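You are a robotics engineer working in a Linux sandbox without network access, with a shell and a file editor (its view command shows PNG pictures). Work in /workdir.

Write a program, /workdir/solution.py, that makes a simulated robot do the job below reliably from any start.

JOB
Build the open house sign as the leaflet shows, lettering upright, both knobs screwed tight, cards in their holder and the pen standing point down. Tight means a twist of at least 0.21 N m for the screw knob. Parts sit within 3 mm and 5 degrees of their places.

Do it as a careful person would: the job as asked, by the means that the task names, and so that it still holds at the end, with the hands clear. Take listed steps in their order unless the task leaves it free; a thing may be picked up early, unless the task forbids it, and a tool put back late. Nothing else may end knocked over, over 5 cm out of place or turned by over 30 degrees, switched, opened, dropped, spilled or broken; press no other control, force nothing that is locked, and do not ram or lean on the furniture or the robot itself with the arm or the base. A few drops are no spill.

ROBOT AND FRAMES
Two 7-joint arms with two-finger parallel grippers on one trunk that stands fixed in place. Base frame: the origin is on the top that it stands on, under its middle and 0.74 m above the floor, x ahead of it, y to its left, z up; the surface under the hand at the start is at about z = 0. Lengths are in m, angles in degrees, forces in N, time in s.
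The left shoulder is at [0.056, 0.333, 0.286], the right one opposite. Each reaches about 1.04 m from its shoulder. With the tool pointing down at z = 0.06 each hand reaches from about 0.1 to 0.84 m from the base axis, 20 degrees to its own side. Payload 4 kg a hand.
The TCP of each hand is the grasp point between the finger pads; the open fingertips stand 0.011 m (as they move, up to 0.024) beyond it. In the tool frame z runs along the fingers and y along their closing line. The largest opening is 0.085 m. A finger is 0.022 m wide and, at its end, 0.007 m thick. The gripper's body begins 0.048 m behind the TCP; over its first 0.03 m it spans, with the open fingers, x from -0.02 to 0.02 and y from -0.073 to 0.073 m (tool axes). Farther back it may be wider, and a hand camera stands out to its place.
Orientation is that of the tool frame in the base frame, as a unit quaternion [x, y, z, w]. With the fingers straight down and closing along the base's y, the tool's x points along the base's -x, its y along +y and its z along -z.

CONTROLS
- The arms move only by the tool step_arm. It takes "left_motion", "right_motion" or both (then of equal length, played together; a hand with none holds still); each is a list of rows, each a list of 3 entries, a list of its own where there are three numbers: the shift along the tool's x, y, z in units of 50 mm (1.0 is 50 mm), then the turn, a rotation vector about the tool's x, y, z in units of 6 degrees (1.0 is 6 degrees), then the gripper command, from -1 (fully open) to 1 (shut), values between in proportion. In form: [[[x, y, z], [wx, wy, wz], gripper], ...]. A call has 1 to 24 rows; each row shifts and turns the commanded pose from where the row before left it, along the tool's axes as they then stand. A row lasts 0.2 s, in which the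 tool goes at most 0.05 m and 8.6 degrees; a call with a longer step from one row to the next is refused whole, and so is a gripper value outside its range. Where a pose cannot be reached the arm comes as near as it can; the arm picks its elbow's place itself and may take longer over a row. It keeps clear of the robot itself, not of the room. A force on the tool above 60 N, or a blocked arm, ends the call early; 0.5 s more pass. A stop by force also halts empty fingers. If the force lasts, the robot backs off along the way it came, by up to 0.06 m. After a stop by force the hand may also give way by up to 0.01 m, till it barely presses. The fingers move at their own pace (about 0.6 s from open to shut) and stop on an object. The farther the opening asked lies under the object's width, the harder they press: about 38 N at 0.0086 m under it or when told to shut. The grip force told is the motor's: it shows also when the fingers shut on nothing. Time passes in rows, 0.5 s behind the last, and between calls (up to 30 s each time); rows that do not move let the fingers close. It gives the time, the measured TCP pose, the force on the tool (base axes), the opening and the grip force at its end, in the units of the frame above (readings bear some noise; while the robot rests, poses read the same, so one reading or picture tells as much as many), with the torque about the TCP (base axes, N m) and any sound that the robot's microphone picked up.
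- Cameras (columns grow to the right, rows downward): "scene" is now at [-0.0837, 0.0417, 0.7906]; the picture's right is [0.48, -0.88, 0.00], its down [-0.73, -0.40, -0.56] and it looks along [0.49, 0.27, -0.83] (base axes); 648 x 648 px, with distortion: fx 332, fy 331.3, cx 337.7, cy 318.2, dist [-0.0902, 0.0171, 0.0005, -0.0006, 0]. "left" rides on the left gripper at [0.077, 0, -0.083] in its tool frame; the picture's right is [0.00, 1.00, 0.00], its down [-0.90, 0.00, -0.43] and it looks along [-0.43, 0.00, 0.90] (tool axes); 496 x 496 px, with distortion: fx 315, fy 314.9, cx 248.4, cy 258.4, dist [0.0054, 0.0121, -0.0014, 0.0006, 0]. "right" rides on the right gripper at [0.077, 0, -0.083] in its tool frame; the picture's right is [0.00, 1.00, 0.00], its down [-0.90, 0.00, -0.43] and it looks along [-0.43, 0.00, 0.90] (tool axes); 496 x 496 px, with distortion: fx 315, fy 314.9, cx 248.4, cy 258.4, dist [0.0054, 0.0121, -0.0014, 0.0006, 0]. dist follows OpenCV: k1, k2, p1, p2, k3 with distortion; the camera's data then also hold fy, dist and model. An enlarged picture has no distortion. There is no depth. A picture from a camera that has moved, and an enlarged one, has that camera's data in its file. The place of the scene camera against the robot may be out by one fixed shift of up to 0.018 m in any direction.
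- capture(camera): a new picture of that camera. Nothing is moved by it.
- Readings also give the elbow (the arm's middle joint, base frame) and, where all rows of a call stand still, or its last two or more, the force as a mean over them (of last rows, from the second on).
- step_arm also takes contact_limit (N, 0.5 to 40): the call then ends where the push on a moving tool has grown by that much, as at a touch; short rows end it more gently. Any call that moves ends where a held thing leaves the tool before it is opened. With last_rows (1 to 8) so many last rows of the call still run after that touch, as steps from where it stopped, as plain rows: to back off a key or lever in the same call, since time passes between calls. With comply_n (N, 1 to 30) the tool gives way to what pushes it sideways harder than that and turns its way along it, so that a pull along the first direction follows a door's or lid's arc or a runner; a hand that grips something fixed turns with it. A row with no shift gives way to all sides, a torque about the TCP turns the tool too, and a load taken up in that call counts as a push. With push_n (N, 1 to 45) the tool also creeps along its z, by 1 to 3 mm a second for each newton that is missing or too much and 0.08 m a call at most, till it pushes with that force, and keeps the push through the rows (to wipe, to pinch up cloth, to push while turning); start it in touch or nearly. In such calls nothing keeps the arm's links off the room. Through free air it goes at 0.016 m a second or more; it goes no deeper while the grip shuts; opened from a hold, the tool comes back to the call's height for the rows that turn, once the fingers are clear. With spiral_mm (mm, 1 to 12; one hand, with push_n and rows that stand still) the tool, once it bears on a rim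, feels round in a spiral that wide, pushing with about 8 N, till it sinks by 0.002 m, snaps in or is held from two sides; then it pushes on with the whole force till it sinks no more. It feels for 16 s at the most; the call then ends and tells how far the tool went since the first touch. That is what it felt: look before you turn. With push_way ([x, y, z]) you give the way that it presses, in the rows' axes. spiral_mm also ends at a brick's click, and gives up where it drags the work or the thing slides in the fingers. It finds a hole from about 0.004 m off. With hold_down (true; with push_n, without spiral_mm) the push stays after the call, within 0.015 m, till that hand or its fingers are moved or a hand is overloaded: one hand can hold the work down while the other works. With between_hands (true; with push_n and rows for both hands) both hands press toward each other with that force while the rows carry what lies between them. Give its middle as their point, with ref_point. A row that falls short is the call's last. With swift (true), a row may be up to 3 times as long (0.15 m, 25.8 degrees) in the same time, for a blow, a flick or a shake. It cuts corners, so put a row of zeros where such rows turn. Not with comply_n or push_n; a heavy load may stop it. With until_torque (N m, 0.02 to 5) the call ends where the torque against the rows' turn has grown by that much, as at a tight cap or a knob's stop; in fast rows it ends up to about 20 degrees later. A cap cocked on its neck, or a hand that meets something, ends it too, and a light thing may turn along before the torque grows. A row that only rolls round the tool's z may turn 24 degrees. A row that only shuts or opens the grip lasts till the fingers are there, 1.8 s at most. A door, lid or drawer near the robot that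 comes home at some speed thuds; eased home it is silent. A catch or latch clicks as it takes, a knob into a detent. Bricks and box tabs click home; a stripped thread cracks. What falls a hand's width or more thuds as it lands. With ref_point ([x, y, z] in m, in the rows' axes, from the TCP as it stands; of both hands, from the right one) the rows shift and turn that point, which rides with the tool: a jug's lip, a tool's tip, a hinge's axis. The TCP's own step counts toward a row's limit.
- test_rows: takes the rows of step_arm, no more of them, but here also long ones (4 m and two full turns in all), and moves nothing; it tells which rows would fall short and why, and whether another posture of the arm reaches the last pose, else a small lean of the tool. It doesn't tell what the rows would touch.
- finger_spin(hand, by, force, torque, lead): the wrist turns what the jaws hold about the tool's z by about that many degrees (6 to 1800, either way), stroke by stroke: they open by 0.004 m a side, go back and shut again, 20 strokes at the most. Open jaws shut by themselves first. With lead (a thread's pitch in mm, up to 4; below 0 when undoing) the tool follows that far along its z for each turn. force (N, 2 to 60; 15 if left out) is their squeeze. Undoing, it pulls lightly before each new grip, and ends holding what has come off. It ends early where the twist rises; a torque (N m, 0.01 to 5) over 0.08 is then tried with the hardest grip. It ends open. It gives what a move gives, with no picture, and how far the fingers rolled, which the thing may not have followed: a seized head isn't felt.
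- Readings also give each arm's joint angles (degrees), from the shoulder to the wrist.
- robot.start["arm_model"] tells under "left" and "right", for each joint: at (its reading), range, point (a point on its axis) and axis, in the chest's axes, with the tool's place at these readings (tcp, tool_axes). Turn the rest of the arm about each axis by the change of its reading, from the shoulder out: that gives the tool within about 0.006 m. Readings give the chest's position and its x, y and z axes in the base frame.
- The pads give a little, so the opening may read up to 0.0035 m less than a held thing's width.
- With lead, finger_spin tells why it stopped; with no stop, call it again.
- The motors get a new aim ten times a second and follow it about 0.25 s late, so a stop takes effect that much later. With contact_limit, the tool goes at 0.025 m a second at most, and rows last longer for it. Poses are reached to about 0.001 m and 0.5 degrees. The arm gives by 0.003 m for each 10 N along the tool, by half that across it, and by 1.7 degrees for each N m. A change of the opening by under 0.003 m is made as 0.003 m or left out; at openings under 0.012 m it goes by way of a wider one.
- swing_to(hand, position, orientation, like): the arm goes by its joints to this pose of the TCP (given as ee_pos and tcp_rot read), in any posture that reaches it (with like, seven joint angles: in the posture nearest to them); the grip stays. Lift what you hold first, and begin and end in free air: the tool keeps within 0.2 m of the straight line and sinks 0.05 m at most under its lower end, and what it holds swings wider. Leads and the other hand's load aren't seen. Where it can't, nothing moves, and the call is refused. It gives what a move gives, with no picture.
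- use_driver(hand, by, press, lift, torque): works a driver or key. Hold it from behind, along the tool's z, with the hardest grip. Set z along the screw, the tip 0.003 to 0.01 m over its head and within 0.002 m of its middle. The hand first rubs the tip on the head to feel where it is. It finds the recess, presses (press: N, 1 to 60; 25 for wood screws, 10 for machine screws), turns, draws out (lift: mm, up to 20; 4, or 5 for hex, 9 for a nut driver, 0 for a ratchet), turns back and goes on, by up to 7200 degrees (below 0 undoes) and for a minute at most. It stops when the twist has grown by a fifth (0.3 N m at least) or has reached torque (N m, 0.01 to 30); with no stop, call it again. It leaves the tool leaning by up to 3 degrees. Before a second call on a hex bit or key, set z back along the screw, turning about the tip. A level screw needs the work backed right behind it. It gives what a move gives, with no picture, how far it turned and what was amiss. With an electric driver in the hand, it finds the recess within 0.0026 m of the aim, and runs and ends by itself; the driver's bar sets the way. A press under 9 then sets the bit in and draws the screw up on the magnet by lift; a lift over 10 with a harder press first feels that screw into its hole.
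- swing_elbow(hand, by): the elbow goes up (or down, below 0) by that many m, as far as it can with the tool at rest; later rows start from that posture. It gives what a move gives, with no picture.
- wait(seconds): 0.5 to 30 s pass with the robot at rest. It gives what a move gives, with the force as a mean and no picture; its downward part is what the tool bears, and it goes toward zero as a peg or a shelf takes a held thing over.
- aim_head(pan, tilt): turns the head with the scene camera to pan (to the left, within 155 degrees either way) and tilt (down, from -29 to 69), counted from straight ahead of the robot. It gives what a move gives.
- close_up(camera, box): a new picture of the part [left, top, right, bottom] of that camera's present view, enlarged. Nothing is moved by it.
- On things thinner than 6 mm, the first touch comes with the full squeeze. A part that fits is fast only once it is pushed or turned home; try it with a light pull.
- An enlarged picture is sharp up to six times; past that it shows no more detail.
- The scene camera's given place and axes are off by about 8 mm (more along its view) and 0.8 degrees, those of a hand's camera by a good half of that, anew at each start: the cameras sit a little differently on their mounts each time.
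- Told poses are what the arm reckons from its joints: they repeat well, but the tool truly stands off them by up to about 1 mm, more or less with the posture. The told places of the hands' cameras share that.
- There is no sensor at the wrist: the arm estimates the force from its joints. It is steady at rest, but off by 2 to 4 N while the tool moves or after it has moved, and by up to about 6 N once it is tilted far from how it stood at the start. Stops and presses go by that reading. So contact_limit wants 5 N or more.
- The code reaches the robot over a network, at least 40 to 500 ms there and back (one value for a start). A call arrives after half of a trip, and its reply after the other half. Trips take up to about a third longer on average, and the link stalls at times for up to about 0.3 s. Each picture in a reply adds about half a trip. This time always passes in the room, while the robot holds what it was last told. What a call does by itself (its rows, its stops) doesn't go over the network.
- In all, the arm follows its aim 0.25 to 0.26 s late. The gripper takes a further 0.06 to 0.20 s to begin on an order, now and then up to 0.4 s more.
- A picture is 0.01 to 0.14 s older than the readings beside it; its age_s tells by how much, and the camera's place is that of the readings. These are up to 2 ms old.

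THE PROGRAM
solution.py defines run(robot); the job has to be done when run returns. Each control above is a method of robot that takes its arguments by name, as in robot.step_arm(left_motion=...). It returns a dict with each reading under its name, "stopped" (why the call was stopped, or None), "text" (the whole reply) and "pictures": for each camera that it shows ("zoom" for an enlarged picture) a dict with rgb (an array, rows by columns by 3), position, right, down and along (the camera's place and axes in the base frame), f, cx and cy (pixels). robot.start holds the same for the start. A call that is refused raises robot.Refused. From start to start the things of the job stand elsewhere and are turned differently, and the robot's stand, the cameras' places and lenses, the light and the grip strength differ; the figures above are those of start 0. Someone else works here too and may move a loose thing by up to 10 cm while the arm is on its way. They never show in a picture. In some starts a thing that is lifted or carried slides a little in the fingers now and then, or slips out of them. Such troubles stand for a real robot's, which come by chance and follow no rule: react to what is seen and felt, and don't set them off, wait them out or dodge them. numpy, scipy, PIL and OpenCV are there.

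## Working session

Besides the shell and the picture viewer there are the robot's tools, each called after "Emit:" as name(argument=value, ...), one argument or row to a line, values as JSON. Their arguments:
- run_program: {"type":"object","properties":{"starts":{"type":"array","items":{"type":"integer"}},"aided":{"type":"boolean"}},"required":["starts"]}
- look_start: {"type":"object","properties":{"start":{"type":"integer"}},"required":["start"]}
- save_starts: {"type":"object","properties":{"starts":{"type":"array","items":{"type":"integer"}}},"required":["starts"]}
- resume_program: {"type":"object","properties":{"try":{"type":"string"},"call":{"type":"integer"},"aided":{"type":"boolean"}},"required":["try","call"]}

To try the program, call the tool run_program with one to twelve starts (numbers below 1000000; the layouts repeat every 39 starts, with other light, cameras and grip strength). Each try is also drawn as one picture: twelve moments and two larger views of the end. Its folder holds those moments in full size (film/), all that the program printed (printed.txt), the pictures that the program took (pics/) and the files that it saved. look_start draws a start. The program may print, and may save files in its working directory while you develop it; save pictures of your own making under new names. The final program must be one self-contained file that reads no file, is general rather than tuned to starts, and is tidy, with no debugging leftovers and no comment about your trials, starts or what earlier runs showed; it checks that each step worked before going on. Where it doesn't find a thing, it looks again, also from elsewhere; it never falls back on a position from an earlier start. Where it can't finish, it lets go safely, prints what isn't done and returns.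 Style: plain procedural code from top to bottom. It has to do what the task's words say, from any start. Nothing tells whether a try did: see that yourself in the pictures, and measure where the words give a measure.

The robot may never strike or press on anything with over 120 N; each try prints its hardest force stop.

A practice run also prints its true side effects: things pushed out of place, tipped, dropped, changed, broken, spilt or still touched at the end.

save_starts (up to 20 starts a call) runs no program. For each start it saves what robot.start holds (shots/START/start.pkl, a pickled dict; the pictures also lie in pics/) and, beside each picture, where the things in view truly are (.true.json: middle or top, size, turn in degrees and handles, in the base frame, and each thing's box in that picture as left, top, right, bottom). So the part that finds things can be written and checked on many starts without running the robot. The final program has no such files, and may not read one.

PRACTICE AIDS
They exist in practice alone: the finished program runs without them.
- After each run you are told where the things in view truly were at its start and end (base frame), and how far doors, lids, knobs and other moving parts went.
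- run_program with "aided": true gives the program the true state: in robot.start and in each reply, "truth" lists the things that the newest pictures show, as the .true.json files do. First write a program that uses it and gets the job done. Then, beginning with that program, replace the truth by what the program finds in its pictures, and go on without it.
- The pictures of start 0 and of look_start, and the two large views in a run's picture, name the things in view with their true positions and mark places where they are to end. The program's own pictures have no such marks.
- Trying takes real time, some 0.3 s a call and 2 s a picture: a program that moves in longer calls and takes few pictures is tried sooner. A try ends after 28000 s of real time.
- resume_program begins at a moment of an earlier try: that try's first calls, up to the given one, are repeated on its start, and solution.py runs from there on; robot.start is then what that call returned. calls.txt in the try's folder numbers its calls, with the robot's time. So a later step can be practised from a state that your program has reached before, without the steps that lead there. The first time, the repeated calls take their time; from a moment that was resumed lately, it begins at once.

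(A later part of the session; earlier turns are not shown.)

```bash
cd /workdir && cat lg tr.py pp.py && cat dev.py && ./lg 027_start90 70 150 | cut -c1-260
```

```text
#!/bin/bash
# lg RUN [from_call] [to_call]; of a run of fits on one picture only the last is shown
d=$(ls -d /workdir/runs/$1 /workdir/runs/$1* 2>/dev/null | head -1); [ -d /workdir/runs/$1 ] && d=/workdir/runs/$1
awk -v a=${2:-24} -v b=${3:-99999} '($1+0>=a && $1+0<=b) || $1+0==0' $d/log.txt | grep -v " swing " | awk '{ if ($3=="fit") { if (h!="" && $1!=k) print h; h=$0; k=$1 } else { if (h!="") print h; h=""; print } } END { if (h!="") print h }' | sed -e 's/; the commanded pose is now.* F / F /' -e 's/  */ /g' | cut -c1-170
# truth of named things over a run: python tr.py RUN from to name...
import sys,pickle,glob
d=glob.glob('/workdir/runs/'+sys.argv[1]+'*')[0]; R,V=pickle.load(open(d+'/rec.pkl','rb')); last=None
for r in R:
    if int(sys.argv[2])<=r['call']<=int(sys.argv[3]):
        s=' | '.join('%s %s y%g t%g'%(t['name'].split()[-1],' '.join('%.0f'%(c*1e3) for c in t['centre']),t['yaw'],t['tilt']) for t in r['truth'] if any(n in t['name'] for n in sys.argv[4:]))
        if s!=last: print(r['call'],s); last=s
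# pp.py RUN size cols callids... : pictures by call number (no rec needed)
import sys,glob,numpy as np
from PIL import Image,ImageDraw
RUN=glob.glob('/workdir/runs/'+sys.argv[1])[0]; size=int(sys.argv[2]); cols=int(sys.argv[3])
ids=[int(l.split()[0]) for l in open(RUN+'/calls.txt') if 'close_up' in l]
files=sorted(glob.glob(RUN+'/pics/*_zoom.png'),key=lambda f:int(f.split('/')[-1].split('_')[0]))
P=dict(zip(ids[::-1],files[::-1])); sel=[int(a) for a in sys.argv[4:]]
W=Image.new('RGB',(size*cols,size*((len(sel)+cols-1)//cols)))
for k,i in enumerate(sel):
    im=Image.open(P[i]).convert('RGB').resize((size,size)); ImageDraw.Draw(im).text((5,5),str(i),fill=(255,255,0)); W.paste(im,(size*(k%cols),size*(k//cols)))
W.save('/workdir/a.png')

# ================= development hooks
import pickle, time, os, traceback
OUT=open('log.txt','w'); np.set_printoptions(precision=2,suppress=True,linewidth=220)
DEV=dict(calls=0,truth=[],n=0,pics=0)
TRUE={'first post':'grooved post','second post':'grooved post','green strip':'green sign strip','red panel':'red sign panel','blue strip':'blue sign strip','rail':'cap rail','first knob':'screw knob','second knob':'screw knob','holder':'card holder','cards':'business card pack','pen':'guest pen','base':'sign base'}
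def say(*a): print('%3d %5.1f'%(DEV['calls'],hand['readings']['t']),*a,file=OUT,flush=True)
def brief(name,pose):
    k=things[name]['kind']; m=apply(pose,k['middle']+([0,0,0.001] if 'post' in name else 0))
    s='(%.4f %.4f %.4f y%.1f t%.1f)'%(*m,heading(pose[:3,1] if abs(pose[2,2])>.8 else pose[:3,2]),angle(pose[:3,2],Z))
    c=[t for t in DEV['truth'] if t['name']==TRUE.get(name)]
    if c:
        t=min(c,key=lambda t:norm(m-t['centre'])); s+=' err%s T[y%g t%g]'%(((m-t['centre'])*1e3).round(1),t['yaw'],t['tilt'])
    return s
def mm(T): return (offset(T)*[1e3,1e3,1e3,1,1,1]).round(1)
START=int(os.getcwd().split('start')[-1]) if 'start' in os.getcwd() else -1
DROPS=eval(open('/workdir/drops.txt').read()).get(START,{}); SKIP=DROPS.pop('skip',[])
ORDER=[n for n in ORDER if n not in SKIP]
if 'first knob' in SKIP: stand_knobs_up=lambda:None
class Spy:
    def __init__(s,r): s.r=r; s.start=r.start; s.Refused=r.Refused
    def __getattr__(s,k):
        def f(**a):
            if k=='step_arm' and 'left_motion' in a and hand.get('load') and DROPS.get(hand['load'][0]) and not set(a)-{'left_motion'} and a['left_motion'][0][2]==1:
                name=hand['load'][0]; rows=a['left_motion']; todo=DROPS[name]
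                if todo[0]>=len(rows): todo[0]-=len(rows)
                else:
                    n=todo.pop(0); g=1-2*min(grip_width()+0.008,WIDEST)/WIDEST; still=[[0,0,0],[0,0,0],g]
                    s.r.step_arm(left_motion=rows[:n]+[[r[0],r[1],g] for r in rows[n:n+2]]+[still]*2); out=s.r.step_arm(left_motion=[[[0,0,0],[0,0,0],1]]); DEV['calls']+=2
                    say('   TEST DROP',name,out['left_ee_pos'],out['left_grip_width']); return dict(out,stopped='dropped for a test')
            try: out=getattr(s.r,k)(**a)
            except s.r.Refused as e: DEV['calls']+=1; say('REFUSED',k,e); raise
            DEV['calls']+=1
            if out.get('truth'): DEV['truth']=out['truth']
            if k=='close_up': DEV['pics']+=1
            if out.get('stopped'): say('   stop:',k,'contact' if 'as much as was asked' in out['stopped'] else out['stopped'][:110],'F',out.get('left_wrist_force'),'w',out.get('left_grip_width'))
            if k=='finger_spin': say('   spin:',out.get('fingers rolled'),out['left_ee_pos'],out['left_ft_torque'])
            if k.startswith('swing'): say('   swing',hand['readings']['left_joint angles'],'->',out['left_joint angles'])
            snd=[v for kk,v in out.items() if 'sound' in kk or 'heard' in kk]
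            if snd: say('   SOUND',snd)
            return out
        return f
def hook(name,after=None,before=None):
    f=globals()[name]
    def g(*a,**k):
        if before: before(*a,**k)
        t=time.process_time()
        try: r=f(*a,**k)
        except Trouble as e:
            if not getattr(e,'said',0): say('TROUBLE in',name,':',e); e.said=1
            raise
        DEV['dt']=time.process_time()-t
        if after: after(r,*a,**k)
        return r
    globals()[name]=g
_make_view=make_view
VIEWS={}
def make_view(picture,camera,blind):
    v=_make_view(picture,camera,blind); v['id']=DEV['calls']; VIEWS[v['id']]=(camera,[b.astype(np.float32) for b in blind],dict(lenses[camera])); return v
def state():
    return dict(things={n:{k:v for k,v in t.items() if k!='kind'} for n,t in things.items()},clutter=list(clutter),hand={k:v for k,v in hand.items() if k not in('robot','readings')},width=hand['readings']['left_grip_width'],truth=DEV['truth'],call=DEV['calls'],lenses={k:dict(v) for k,v in lenses.items()})
def plain(x):
    if isinstance(x,dict): return {k:plain(v) for k,v in x.items() if k!='go'}
    return [plain(v) for v in x] if isinstance(x,list) else x
REC=[]; DEV['depth']=0
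def show_fit(r,name,guesses,views,sigma,reach,axes=None,hosts=()):
    if len(views)<4: say('   fit',name,'pic',views[0]['id'],'n',len(guesses),'sh %.2f p %.2f'%(r['share'],r['paint']),brief(name,r['pose']),'amiss %.2f'%r['amiss'] if hosts else '')
    REC.append(dict(state(),what='fit',name=name,result=r,guesses=guesses,views=[v['id'] for v in views],sigma=sigma,reach=reach,axes=axes,hosts=hosts))
def bf_after(*a): DEV['depth']=0; show_fit(*a)
hook('best_fit',bf_after,lambda *a:DEV.update(depth=1))
hook('fit_thing',lambda r,name,guess,*a:DEV['depth'] or show_fit(r,name,[guess],*a))
hook('spot',lambda r,name,*a:say('spot',name,r and brief(name,things[name]['pose']),'%.1fs'%DEV['dt']))
hook('calibrate',lambda r,c,v,*a:len(v)==1 or say('calibrate %.2f'%r,c,mm(lenses[c]['error']),brief('base',things['base']['pose']) if things['base']['pose'] is not None else ''))
def tl(T): return '(%.3f %.3f %.3f lean %.0f cam %.0f)'%(*T[:3,3],angle(T[:3,2],-Z),heading(T[:3,0]))
def plan_after(r,name,goals,onward):
    say('plan',name,'cost %.1f'%r['cost'],'tool',tl(r['tool']),'grasp',mm(things[name]['kind']['grasps'][things[name]['grasp'][0]])[:3],'w%.0f'%(r['width']*1e3),'askew'*int(r['askew']),'to',r['place']['pose'][:3,3].round(3).tolist(),'t%.0f'%angle(r['place']['pose'][:3,2],Z),'%.1fs'%DEV['dt'])
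hook('plan_move',plan_after,lambda name,goals,onward:REC.append(dict(state(),what='plan',name=name,goals=goals)))
def ml_before(*a): DEV['within']=hand['load'][1]
hook('measure_load',lambda r,*a:say('load moved',mm(hand['load'][1]@inv(DEV['within'])),'host shift',mm(inv(tool_pose())@r@tool_pose()),'w',hand['readings']['left_grip_width']),ml_before)
hook('lower_into',lambda r,*a:say('lowered short %.1f'%(r*1e3),'feel',a[2]*1e3,'off',((tool_pose()@hand['load'][1])[:2,3]-a[1][:2,3])*1e3,tl(tool_pose()),'F',hand['readings']['left_wrist_force']))
hook('bring',None,lambda name,*a:(say('=== bring',name),REC.append(dict(state(),what='bring',name=name))))
hook('set_opening',lambda r,w:say('grip %.3f -> %.4f'%(w,r),hand['readings']['left_finger_force']))
hook('in_place',lambda r,name,goals:things[name]['moved'] and say('in place' if r else 'NOT IN PLACE',name,mm(inv(min(goals,key=lambda g:norm(g['pose'][:3,3]-things[name]['pose'][:3,3]))['pose'])@things[name]['pose'])))
hook('plan_drag',lambda r,name,goals:say('drag',name,tl(r[0]),r[1]*1e3))
for _n in ('take','put','move','route','locate','inspect'): hook(_n)
_run=run
_build=build
def build():
    if not DROPS: return _build()
    failed=False
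    for name in ORDER:
        if things[name]['done'] or failed and name not in('holder','cards','pen') or name=='cards' and not things['holder']['done']: continue
        try: bring(name,goals_for,in_place); things[name]['done']=True
        except Trouble as e:
            say('STOPPED',name,e); failed=True
            if hand['load']: give_up(); follow([lifted(hand['aim'],0.3)],contact_limit=20)
def resume(robot):
    import glob
    d,call=open('/workdir/resume.txt').read().split(); d=glob.glob('/workdir/runs/'+d+'*')[0]
    r=[r for r in pickle.load(open(d+'/rec.pkl','rb'))[0] if r['call']==int(call) and r['what'] in('bring','plan')][0]
    first=pickle.load(open(d+'/first.pkl','rb')); pickle.dump(first,open('first.pkl','wb'))
    kit=make_kit(); things.update({n:dict({'tight':False,'lost':False,'homes':[],'drags':0}|t,kind=kit[n],doubts=0.0,grasp=[],done=n in ORDER[:ORDER.index(r['name'])] and t['moved']) for n,t in r['things'].items()})
    clutter[:]=r['clutter']; lenses.update(r['lenses']); hand.update({'way out':[]}|r['hand'],robot=robot,readings=robot.start)
    for n in things: note_rack(n); things[n]['goals']=[]; things[n]['homes']=[dict(h,go=shifted) for h in things[n]['homes']]
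    robot.start=dict(robot.start,pictures=first); DEV['calls']=int(call)
    try: build()
    except Trouble as e: say('STOPPED',e)
    follow([raised(hand['aim'], 0.38)], contact_limit=20)
def run(robot):
    try:
        if robot.start['t']>0: resume(Spy(robot))
        else: pickle.dump(robot.start['pictures'],open('first.pkl','wb')); _run(Spy(robot))
    except Exception: traceback.print_exc(file=OUT); OUT.flush(); raise
    finally:
        T={}
        for cam in ('left','scene'):
            for t in robot.capture(camera=cam).get('truth',[]): T[t['name'],tuple(t['centre'])]=t
        pickle.dump(list(T.values()),open('end.pkl','wb'))
        pickle.dump((plain(REC),VIEWS),open('rec.pkl','wb')); say('END cpu %.0f pics %d'%(time.process_time(),DEV['pics']))
_print=print
def print(*a,**k):
    if k: _print(*a,**k)
    else: say('PRINT',*a)
 73 175.1 fit first post pic 69 n 1 sh 0.80 p 0.97 (0.4548 0.6398 0.1010 y-89.9 t0.0) err[-0.2 -0.2 -0. ] T[y-90 t0] 
 73 175.1 plan first post cost 0.2 tool (0.455 0.640 0.156 lean 0 cam 90) grasp [ 0. 0. 130.] w20 to [0.33, 0.438, 0.034] t0 0.0s
 77 182.9 fit first post pic 77 n 1 sh 0.87 p 0.96 (0.4551 0.6402 0.1010 y-89.8 t0.0) err[ 0.1 0.2 -0. ] T[y-90 t0] 
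 77 182.9 plan first post cost -3.9 tool (0.455 0.640 0.156 lean 0 cam 90) grasp [ 0. 0. 130.] w20 to [0.33, 0.438, 0.034] t0 0.0s
 81 189.1 grip 0.000 -> 0.0200 26.9
 84 191.9 stop: step_arm stopped in row 5 (left hand): the held thing left the tool F [-2.1, 0.0, 1.4] w 0.0
 84 191.9 SOUND ['thud']
 85 194.6 TROUBLE in move : the arm was stopped: stopped in row 5 (left hand): the held thing left the tool; the commanded pose is now the measured one
 86 195.8 PRINT the arm was stopped: stopped in row 5 (left hand): the held thing left the tool; the commanded pose is now the measured one; trying again
 94 204.3 fit first post pic 90 n 17 sh 0.21 p 0.01 (0.3891 0.5792 0.1041 y-89.5 t89.7) err[-65.9 29.2 3.1] T[y90 t0] 
 98 218.1 fit first post pic 97 n 1 sh 0.32 p 0.46 (0.4193 0.7043 0.0100 y90.0 t90.0) err[-2.7 46.3 -8. ] T[y133 t90] 
 98 218.1 spot first post (0.4207 0.6560 0.0180 y-89.9 t90.0) err[-1.3 -2. 0. ] T[y133 t90] 0.8s
105 228.0 fit first post pic 101 n 16 sh 0.67 p 0.70 (0.4214 0.6555 0.0185 y-89.7 t90.1) err[-0.6 -2.5 0.5] T[y133 t90] 
105 228.0 NOT IN PLACE first post [ -92.1 -292.3 -16. 0.1 -127.2 -127.2]
105 228.0 TROUBLE in plan_move : there is no way to grip the first post
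105 228.0 drag first post (0.421 0.657 0.052 lean 0 cam -0) [ -0.99 160. 0. ]
109 249.9 fit first post pic 109 n 1 sh 0.73 p 0.66 (0.4207 0.6557 0.0180 y-89.6 t90.0) err[-1.3 -2.3 0. ] T[y133 t90] 
110 249.9 stop: step_arm contact F [-2.1, -0.2, 2.9] w 0.0
117 263.9 fit first post pic 116 n 1 sh 0.14 p 0.14 (0.4795 0.7850 0.0930 y-129.9 t0.0) err[ 58.5 128. 75. ] T[y133 t90] 
128 285.2 fit first post pic 121 n 1 sh 0.17 p 0.19 (0.4543 0.7571 0.0930 y87.9 t0.0) err[ 33.3 100.1 75. ] T[y133 t90] 
132 300.0 fit first post pic 131 n 1 sh 0.39 p 0.69 (0.4216 0.6201 0.0180 y-89.1 t90.0) err[ 0.6 -36.9 0. ] T[y133 t90] 
132 300.0 spot first post (0.4214 0.6512 0.0180 y-89.9 t90.0) err[ 0.4 -5.8 0. ] T[y133 t90] 0.8s
140 311.2 fit first post pic 135 n 16 sh 0.67 p 0.65 (0.4208 0.6557 0.0181 y-90.2 t90.1) err[-0.2 -1.3 0.1] T[y133 t90] 
140 311.2 NOT IN PLACE first post [ -92.4 -292.4 -16. 0.5 127.1 127.1]
140 311.2 TROUBLE in plan_move : there is no way to grip the first post
140 311.2 drag first post (0.421 0.657 0.052 lean 0 cam -0) [ 0.59 160. 0. ]
144 330.3 fit first post pic 144 n 1 sh 0.76 p 0.76 (0.4207 0.6558 0.0180 y-90.1 t90.0) err[-0.3 -1.2 0. ] T[y133 t90] 
145 330.3 stop: step_arm contact F [-0.6, -1.4, 2.9] w 0.0
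```

```bash
cd /workdir && ./lg 027_start90 145 260 | grep -v " fit " | cut -c1-200; python tr.py 027_start90 80 260 post | head -30; sed -n '108,114p' runs/027_start90/calls.txt | cut -c1-400; python pp.py 027_start90 500 3 101 109 116 && echo ok
```

```text
145 330.3 stop: step_arm contact F [-0.6, -1.4, 2.9] w 0.0
167 379.3 spot first post (0.4209 0.6559 0.0180 y-90.8 t90.0) err[-0.1 -1.1 0. ] T[y133 t90] 0.8s
174 388.6 NOT IN PLACE first post [ -89.1 -144.1 -15.5 89.9 -1.6 -0.8]
174 388.6 TROUBLE in plan_move : there is no way to grip the first post
174 388.6 drag first post (0.427 0.656 0.054 lean 40 cam -0) [ -7.01 -24. 0. ]
179 408.2 stop: step_arm contact F [-2.2, -0.4, 2.9] w 0.0
185 417.2 NOT IN PLACE first post [ -84.9 -141.8 -16. 90. -0.9 -0.9]
185 417.2 TROUBLE in plan_move : there is no way to grip the first post
186 427.3 PRINT there is no way to grip the first post; trying again
195 437.3 NOT IN PLACE first post [ -85.2 -141.9 -15.4 90. -1.3 -0.7]
195 437.3 TROUBLE in plan_move : there is no way to grip the first post
196 452.8 STOPPED first post there is no way to grip the first post
196 452.8 === bring holder
196 452.8 plan holder cost 4.2 tool (0.197 0.021 0.043 lean 41 cam -45) grasp [ 0. 8. 37.] w26 to [0.265, 0.38, 0.027] t0 0.0s
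203 466.6 plan holder cost -0.5 tool (0.196 0.020 0.043 lean 41 cam -45) grasp [ 0. 8. 37.] w26 to [0.265, 0.38, 0.027] t0 0.0s
207 472.6 grip 0.000 -> 0.0260 26.5
210 473.9 TEST DROP holder [0.1935, 0.0172, 0.1736] 0.0
211 478.1 TROUBLE in move : the arm was stopped: dropped for a test
212 479.3 PRINT the arm was stopped: dropped for a test; trying again
220 487.8 NOT IN PLACE holder [-100.5 -378.4 -14. 24. -87.7 24. ]
220 487.8 plan holder cost 21.6 tool (0.154 -0.006 0.035 lean 45 cam -59) grasp [22. 0. 14.] w28 to [0.239, -0.092, 0.05] t90 3.8s
223 502.0 plan holder cost 17.2 tool (0.154 -0.006 0.035 lean 45 cam -59) grasp [22. 0. 14.] w28 to [0.239, -0.092, 0.05] t90 0.0s
227 508.0 grip 0.000 -> 0.0280 27.1
234 520.3 load moved [-0.2 0.1 -0.9 0. -0.5 -0. ] host shift [0. 0. 0. 0. 0. 0.] w 0.028
237 527.5 stop: step_arm contact F [-3.1, -1.0, 2.8] w 0.028
238 530.0 lowered short 1.4 feel [0. 0. 0.] off [0.54 0.1 ] (0.265 -0.090 0.051 lean 46 cam 150) F [-3.0, -1.1, 2.9]
239 531.3 grip 0.037 -> 0.0368 0.1
243 534.6 NOT IN PLACE holder [ -28.1 -467.8 20.9 41.7 114. 113.4]
243 534.6 plan holder cost 4.8 tool (0.256 -0.057 0.062 lean 44 cam -117) grasp [ 0. 16. 37.] w26 to [0.265, 0.38, 0.027] t0 0.0s
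249 549.1 plan holder cost 17.5 tool (0.249 -0.073 0.058 lean 15 cam 60) grasp [0. 8. 7.] w26 to [0.234, -0.087, 0.05] t90 3.7s
256 573.6 plan holder cost 12.8 tool (0.250 -0.074 0.058 lean 15 cam 60) grasp [0. 8. 7.] w26 to [0.234, -0.087, 0.05] t90 0.0s
260 579.8 grip 0.000 -> 0.0320 24.5
94 post 422 658 18 y133 t90 | post 455 550 101 y90 t0
117 post 421 657 18 y133 t90 | post 455 550 101 y90 t0
185 post 416 655 18 y137 t90 | post 455 550 101 y90 t0
220 post 416 655 18 y135 t90 | post 455 550 101 y90 t0
108 249.9 s wait
109 250.1 s close_up
110 253.4 s step_arm
111 254.6 s wait
112 260.1 s step_arm
113 261.4 s step_arm
114 262.7 s step_arm
ok
```

```bash
cd /workdir && ./lg 027_start130 70 840 | grep -v " fit " | grep -v "^.* plan " | cut -c1-170 | head -150
```

```text
 75 179.4 grip 0.000 -> 0.0299 22.0
 76 179.4 stop: step_arm stopped in row 3 (left hand): the held thing left the tool F [-1.6, -0.2, -3.1] w 0.0
 77 181.9 TROUBLE in move : the arm was stopped: stopped in row 3 (left hand): the held thing left the tool; the commanded pose is now the measured one
 78 183.1 PRINT the arm was stopped: stopped in row 3 (left hand): the held thing left the tool; the commanded pose is now the measured one; trying again
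 94 211.9 grip 0.000 -> 0.0296 21.7
 96 211.9 TEST DROP first knob [0.3037, 0.117, 0.0838] 0.0
 97 216.0 TROUBLE in move : the arm was stopped: dropped for a test
 98 217.2 PRINT the arm was stopped: dropped for a test; trying again
114 245.7 grip 0.000 -> 0.0296 21.8
118 247.8 TEST DROP first knob [0.2625, 0.0534, 0.0964] 0.0
119 255.7 TROUBLE in move : the arm was stopped: dropped for a test
120 256.9 PRINT the arm was stopped: dropped for a test; trying again
136 284.1 grip 0.000 -> 0.0299 21.4
144 296.4 load moved [-1.3 -0. -0.1 0. 0.6 0. ] host shift [0. 0. 0. 0. 0. 0.] w 0.0299
147 299.7 stop: step_arm contact F [1.4, 0.0, 0.6] w 0.0299
148 302.2 lowered short -0.4 feel [0. 0. 0.] off [-0.44 0.09] (0.399 0.007 0.039 lean 44 cam 60) F [1.4, 0.1, 0.4]
149 303.3 grip 0.039 -> 0.0388 0.0
153 306.1 === bring second knob
167 333.9 grip 0.000 -> 0.0296 21.2
169 335.1 stop: step_arm stopped in row 1 (left hand): the held thing left the tool F [-1.5, -1.6, -0.7] w 0.0
170 336.9 TROUBLE in move : the arm was stopped: stopped in row 1 (left hand): the held thing left the tool; the commanded pose is now the measured one
171 338.2 PRINT the arm was stopped: stopped in row 1 (left hand): the held thing left the tool; the commanded pose is now the measured one; trying again
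186 362.4 grip 0.000 -> 0.0296 21.9
189 363.6 TEST DROP second knob [0.4771, 0.2224, 0.0839] 0.0
190 368.3 TROUBLE in move : the arm was stopped: dropped for a test
191 369.4 PRINT the arm was stopped: dropped for a test; trying again
206 394.8 grip 0.000 -> 0.0296 21.4
213 402.9 load moved [ 0.4 0.2 -0.9 -0. -0.3 -0. ] host shift [0. 0. 0. 0. 0. 0.] w 0.0296
216 408.7 stop: step_arm contact F [0.4, 0.7, -1.1] w 0.0296
217 411.2 lowered short 1.1 feel [0. 0. 0.] off [-0.35 0.51] (0.460 0.187 0.040 lean 0 cam 60) F [0.3, 0.9, -1.4]
218 412.3 grip 0.039 -> 0.0388 0.1
233 439.3 grip 0.000 -> 0.0296 21.3
241 451.6 load moved [ 0.6 0.1 -0.2 0. 0.4 -0. ] host shift [0. 0. 0. 0. 0. 0.] w 0.0296
244 455.0 stop: step_arm contact F [2.6, 0.2, 0.4] w 0.0296
245 457.6 lowered short -0.0 feel [0. 0. 0.] off [ 0.03 -0.14] (0.467 0.170 0.041 lean 38 cam -45) F [2.4, 0.1, 0.7]
246 458.7 grip 0.039 -> 0.0388 0.1
250 461.5 === bring first post
267 488.9 grip 0.000 -> 0.0201 21.5
274 496.2 load moved [ 0.7 0.1 -0.1 -0. 0.5 -0. ] host shift [ 0.2 -0.3 -0.1 0. 0. 0. ] w 0.0201
277 499.6 stop: step_arm contact F [1.1, 0.0, 0.7] w 0.0201
278 502.0 lowered short 18.1 feel [0. 0. 0.] off [0.1 0.46] (0.261 0.241 0.182 lean 0 cam 90) F [1.2, -0.1, 0.7]
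282 504.0 load moved [ 0.1 0.2 0.6 0.3 0.1 -0.1] host shift [ 0. -0.3 -0.4 0. 0. 0. ] w 0.0201
285 507.4 stop: step_arm contact F [-0.7, -0.2, -0.3] w 0.0201
286 509.8 lowered short 17.3 feel [0. 0. 0.] off [-0.32 -0.08] (0.261 0.241 0.182 lean 1 cam 90) F [-0.7, -0.2, -0.5]
290 511.8 load moved [ 0.2 0. 0. 0.1 -0.1 -0. ] host shift [ 0.3 -0.2 -0.2 0. 0. 0. ] w 0.0201
293 515.3 stop: step_arm contact F [-0.9, 1.2, -0.7] w 0.0201
294 517.6 lowered short 17.4 feel [1.2 0. 0. ] off [0.48 1.09] (0.261 0.242 0.182 lean 1 cam 90) F [-0.9, 1.2, -0.9]
298 519.7 load moved [-0. 0. -0.1 0. 0. -0. ] host shift [ 0. -0.3 -0.4 0. 0. 0. ] w 0.0201
301 523.2 stop: step_arm contact F [0.1, 1.2, 1.3] w 0.0201
302 525.6 lowered short 17.2 feel [-1.2 -0. -0. ] off [-0.16 -1.2 ] (0.260 0.239 0.182 lean 1 cam 90) F [-0.1, 1.2, 0.7]
306 527.6 load moved [ 0. -0. -0. 0. 0. -0.] host shift [ 0.1 -0.1 -0.3 0. 0. 0. ] w 0.0201
309 531.0 stop: step_arm contact F [-1.4, 0.9, -2.5] w 0.0201
310 533.4 lowered short 17.2 feel [0. 1.2 0. ] off [ 1.2 -0.81] (0.262 0.240 0.182 lean 1 cam 90) F [-1.2, 0.9, -2.8]
314 535.4 load moved [ 0. 0. -0. 0. -0. -0.] host shift [-0.1 -0.2 -0.4 0. 0. 0. ] w 0.0201
317 538.8 stop: step_arm contact F [-1.1, -0.1, 1.3] w 0.0201
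318 541.2 lowered short 17.1 feel [-0. -1.2 -0. ] off [-1.34 0.79] (0.259 0.241 0.182 lean 1 cam 90) F [-1.0, 0.0, 0.8]
319 542.1 TROUBLE in put : the first post does not go in
320 543.2 PRINT the first post does not go in; trying again
326 549.4 load moved [ 0.2 -0. -0.3 -0. -0. -0. ] host shift [0. 0. 0. 0. 0. 0.] w 0.0201
329 552.5 stop: step_arm contact F [0.3, 0.5, 1.0] w 0.0201
330 555.5 lowered short 0.5 feel [0. 0. 0.] off [0.27 0.19] (0.455 0.548 0.157 lean 1 cam 90) F [0.3, 0.6, 0.8]
331 556.8 grip 0.029 -> 0.0292 0.1
339 567.7 NOT IN PLACE first post [-195.5 -111.1 -8. 0. 0. 179.7]
346 579.1 grip 0.000 -> 0.0201 21.4
353 586.4 load moved [ 0.4 0.2 0.6 -0. 0. -0. ] host shift [-0. 0.5 -0.1 0. 0. 0. ] w 0.0201
356 589.8 stop: step_arm contact F [-1.4, 1.0, -0.5] w 0.0201
357 592.2 lowered short 17.6 feel [0. 0. 0.] off [0.23 0. ] (0.261 0.242 0.182 lean 0 cam 0) F [-1.5, 1.1, -0.7]
361 594.2 load moved [ 0. -0. 0. 0. -0.7 -0. ] host shift [-0.1 0.4 -0.2 0. 0. 0. ] w 0.0201
364 597.6 stop: step_arm contact F [-1.3, -0.4, -1.1] w 0.0201
365 600.0 lowered short 17.1 feel [0. 0. 0.] off [-0.15 -0.5 ] (0.261 0.240 0.182 lean 0 cam -0) F [-1.2, -0.4, -1.4]
369 602.0 load moved [ 0.4 -0. -0.4 -0. -0.7 -0. ] host shift [-0.2 0.4 -0.2 0. 0. 0. ] w 0.0201
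372 605.6 stop: step_arm contact F [-1.2, 0.9, 0.7] w 0.0201
373 607.9 lowered short 17.4 feel [1.2 0. 0. ] off [0.97 0.97] (0.261 0.242 0.182 lean 2 cam 0) F [-1.2, 1.0, 0.5]
377 610.0 load moved [ 0.1 0. -0.1 0. -0.3 -0. ] host shift [ 0. 0.4 -0.1 0. 0. 0. ] w 0.0201
380 613.4 stop: step_arm contact F [-1.2, 0.2, -0.3] w 0.0201
381 615.8 lowered short 17.4 feel [-1.2 -0. -0. ] off [-0. -0.86] (0.260 0.241 0.182 lean 2 cam -0) F [-1.1, 0.1, -0.6]
385 617.7 load moved [ 0.1 0. -0.2 0.1 -0.5 -0.1] host shift [-0.1 0.3 -0.2 0. 0. 0. ] w 0.0201
388 621.2 stop: step_arm contact F [0.2, 1.3, -0.4] w 0.0201
389 623.8 lowered short 17.0 feel [0. 1.2 0. ] off [-0.67 -1.23] (0.260 0.240 0.181 lean 2 cam -0) F [0.2, 1.3, -0.5]
393 625.8 load moved [ 0.2 0. -0.7 0.1 -0.5 -0.1] host shift [-0.2 0.3 -0.2 0. 0. 0. ] w 0.0201
396 629.4 stop: step_arm contact F [-1.4, 1.2, 0.3] w 0.0201
397 631.8 lowered short 17.2 feel [-0. -1.2 -0. ] off [0.8 0.87] (0.260 0.242 0.181 lean 3 cam 0) F [-1.1, 1.1, -0.2]
398 632.6 TROUBLE in put : the first post does not go in
400 634.7 PRINT the first post does not go in; trying again
406 640.9 load moved [-0. 0. -0.3 -0. -0.5 0. ] host shift [0. 0. 0. 0. 0. 0.] w 0.0201
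409 644.2 stop: step_arm contact F [0.2, -0.9, 0.9] w 0.0201
410 647.2 lowered short 1.0 feel [0. 0. 0.] off [0.29 0.28] (0.455 0.550 0.156 lean 3 cam -0) F [0.3, -0.9, 0.7]
411 648.3 grip 0.029 -> 0.0292 0.0
419 656.6 NOT IN PLACE first post [-194.9 -111.3 -8. 0. -0. -179.8]
426 666.7 grip 0.000 -> 0.0201 21.9
433 674.0 load moved [ 0.4 0.3 -0.9 0.2 -0.3 -0. ] host shift [0.4 0.4 0.1 0. 0. 0. ] w 0.0201
436 677.7 stop: step_arm contact F [-1.3, 2.3, 0.6] w 0.0201
437 680.1 lowered short 16.9 feel [0. 0. 0.] off [ 1.91 -0.97] (0.262 0.240 0.180 lean 14 cam -0) F [-1.3, 2.4, 0.4]
441 682.2 load moved [-0.3 -0. -0.6 -0.1 -0. 0. ] host shift [ 0.2 0.4 -0.1 0. 0. 0. ] w 0.0201
444 686.0 stop: step_arm contact F [-0.8, -0.3, 0.0] w 0.0201
445 688.3 lowered short 17.5 feel [0. 0. 0.] off [-1.34 0.94] (0.261 0.242 0.180 lean 15 cam 0) F [-0.7, -0.3, -0.3]
449 690.3 load moved [-0. -0. 0. -0.1 -0.1 -0. ] host shift [ 0. 0.4 -0.2 0. 0. 0. ] w 0.0201
452 693.7 stop: step_arm contact F [0.9, 1.9, 1.1] w 0.0201
453 696.1 lowered short 17.3 feel [1.2 0. 0. ] off [ 1.71 -0.78] (0.262 0.241 0.180 lean 14 cam -0) F [1.1, 1.8, 0.9]
457 698.1 load moved [ 0.1 -0. -0.2 -0. -0.4 -0. ] host shift [ 0.1 0.3 -0.1 0. 0. 0. ] w 0.0201
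460 701.7 stop: step_arm contact F [-0.4, 1.3, -0.1] w 0.0201
461 704.0 lowered short 17.6 feel [-1.2 -0. -0. ] off [-1.94 0.95] (0.259 0.242 0.180 lean 14 cam 0) F [-0.5, 1.2, -0.3]
465 706.1 load moved [-0.3 -0. 0.3 -0. 0.2 -0.1] host shift [ 0.3 0.2 -0. 0. 0. 0. ] w 0.0201
468 709.5 stop: step_arm contact F [0.4, 1.7, -1.9] w 0.0201
469 711.8 lowered short 17.4 feel [0. 1.2 0. ] off [ 0.83 -1.71] (0.262 0.240 0.180 lean 14 cam -0) F [0.5, 1.6, -2.1]
473 713.8 load moved [-0. -0. 0. -0. -0.1 -0. ] host shift [ 0.2 0.3 -0.1 0. 0. 0. ] w 0.0201
476 717.2 stop: step_arm contact F [1.0, 0.9, -0.2] w 0.0201
477 719.5 lowered short 17.2 feel [-0. -1.2 -0. ] off [-0.23 0.8 ] (0.260 0.243 0.180 lean 14 cam 0) F [0.8, 1.1, -0.2]
478 720.4 TROUBLE in put : the first post does not go in
480 722.4 PRINT the first post does not go in; trying again
486 728.5 load moved [-0.1 -0. 0.1 0. 0.1 0. ] host shift [0. 0. 0. 0. 0. 0.] w 0.0201
489 733.1 lowered short 0.6 feel [0. 0. 0.] off [-0.17 -0.09] (0.456 0.549 0.155 lean 15 cam -0) F [0.0, 0.1, 5.3]
490 734.6 grip 0.029 -> 0.0292 0.1
498 742.9 NOT IN PLACE first post [-194.9 -111.2 -8. 0. -0. -179.8]
505 754.7 grip 0.000 -> 0.0201 22.1
512 762.1 load moved [-0.4 0.2 0.3 -0. 0.4 0. ] host shift [ 0.5 0.4 -0. 0. 0. 0. ] w 0.0201
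515 765.8 stop: step_arm contact F [0.7, 1.0, 0.1] w 0.0201
516 768.1 lowered short 17.5 feel [0. 0. 0.] off [ 0.25 -0.1 ] (0.262 0.241 0.136 lean 30 cam -0) F [0.6, 1.0, -0.3]
520 770.1 load moved [-0.1 0.1 0. 0. 0.1 -0. ] host shift [ 0.2 0.5 -0. 0. 0. 0. ] w 0.0201
523 773.7 stop: step_arm contact F [0.4, 3.7, -0.9] w 0.0201
524 776.1 lowered short 17.3 feel [0. 0. 0.] off [-0.45 -0.09] (0.262 0.241 0.136 lean 30 cam -0) F [0.3, 3.6, -0.9]
528 778.1 load moved [ 0. 0. -0. 0. 0. -0.] host shift [ 0.2 0.4 -0. 0. 0. 0. ] w 0.0201
531 781.7 stop: step_arm contact F [0.0, 1.9, 0.0] w 0.0201
532 784.0 lowered short 17.3 feel [1.2 0. 0. ] off [0.53 0.28] (0.263 0.241 0.136 lean 31 cam 1) F [0.0, 2.0, -0.1]
536 786.0 load moved [-0. -0. -0.3 -0. 0. 0. ] host shift [ 0.5 0.5 -0. 0. 0. 0. ] w 0.0201
539 789.6 stop: step_arm contact F [0.7, 1.3, -0.7] w 0.0201
540 791.9 lowered short 17.6 feel [-1.2 -0. -0. ] off [-1.21 -0.02] (0.261 0.241 0.136 lean 30 cam -0) F [0.4, 1.3, -0.8]
544 793.9 load moved [ 0. -0. 0.3 0. 0. -0. ] host shift [ 0.2 0.2 -0.1 0. 0. 0. ] w 0.0201
547 797.3 stop: step_arm contact F [0.4, 1.6, 1.3] w 0.0201
548 799.6 lowered short 17.3 feel [0. 1.2 0. ] off [ 0.73 -1.02] (0.262 0.240 0.136 lean 30 cam -0) F [0.2, 1.6, 1.0]
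552 801.6 load moved [-0.1 0. 0.1 -0. 0.1 -0. ] host shift [ 0.4 0.3 -0. 0. 0. 0. ] w 0.0201
555 805.2 stop: step_arm contact F [-0.2, 1.7, 0.9] w 0.0201
556 807.6 lowered short 17.4 feel [-0. -1.2 -0. ] off [-0.23 1.59] (0.262 0.243 0.136 lean 30 cam 0) F [-0.3, 1.6, 0.7]
557 808.5 TROUBLE in put : the first post does not go in
559 810.5 PRINT the first post does not go in; trying again
565 816.6 load moved [0. 0. 0. 0. 0. 0.] host shift [0. 0. 0. 0. 0. 0.] w 0.0326
566 821.1 TROUBLE in move : the arm fell short of its aim
568 823.2 PRINT the arm fell short of its aim; trying again
569 823.2 stop: step_arm stopped in row 1 (left hand): the held thing left the tool F [0.4, 3.0, -2.0] w 0.0
570 825.3 TROUBLE in move : the arm was stopped: stopped in row 1 (left hand): the held thing left the tool; the commanded pose is now the measured one
571 826.5 PRINT the arm was stopped: stopped in row 1 (left hand): the held thing left the tool; the commanded pose is now the measured one; trying again
580 836.7 NOT IN PLACE first post [-151. -160.1 -15.4 11.4 -112.6 -131.5]
587 863.1 grip 0.000 -> 0.0201 21.9
595 874.0 load moved [ 0.1 -0. 0.3 -0. 0.1 -0.1] host shift [ 0.9 0.3 -0.3 0. 0. 0. ] w 0.0201
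598 877.7 stop: step_arm contact F [0.3, 1.1, -0.2] w 0.0201
599 880.2 lowered short 19.9 feel [0. 0. 0.] off [0.45 0.11] (0.261 0.259 0.185 lean 45 cam 90) F [0.3, 1.2, -0.6]
603 882.2 load moved [-0.7 -0. -0.3 -0.1 0.7 0. ] host shift [ 0.8 0.2 -0.2 0. 0. 0. ] w 0.0201
606 885.9 stop: step_arm contact F [-0.8, 1.5, 1.1] w 0.0201
607 888.2 lowered short 20.4 feel [0. 0. 0.] off [-0.04 0.17] (0.262 0.259 0.185 lean 46 cam 90) F [-0.6, 1.6, 1.1]
611 890.2 load moved [-0.2 -0. -0.2 -0.1 0.5 -0. ] host shift [ 0.7 0.3 -0.2 0. 0. 0. ] w 0.0201
```

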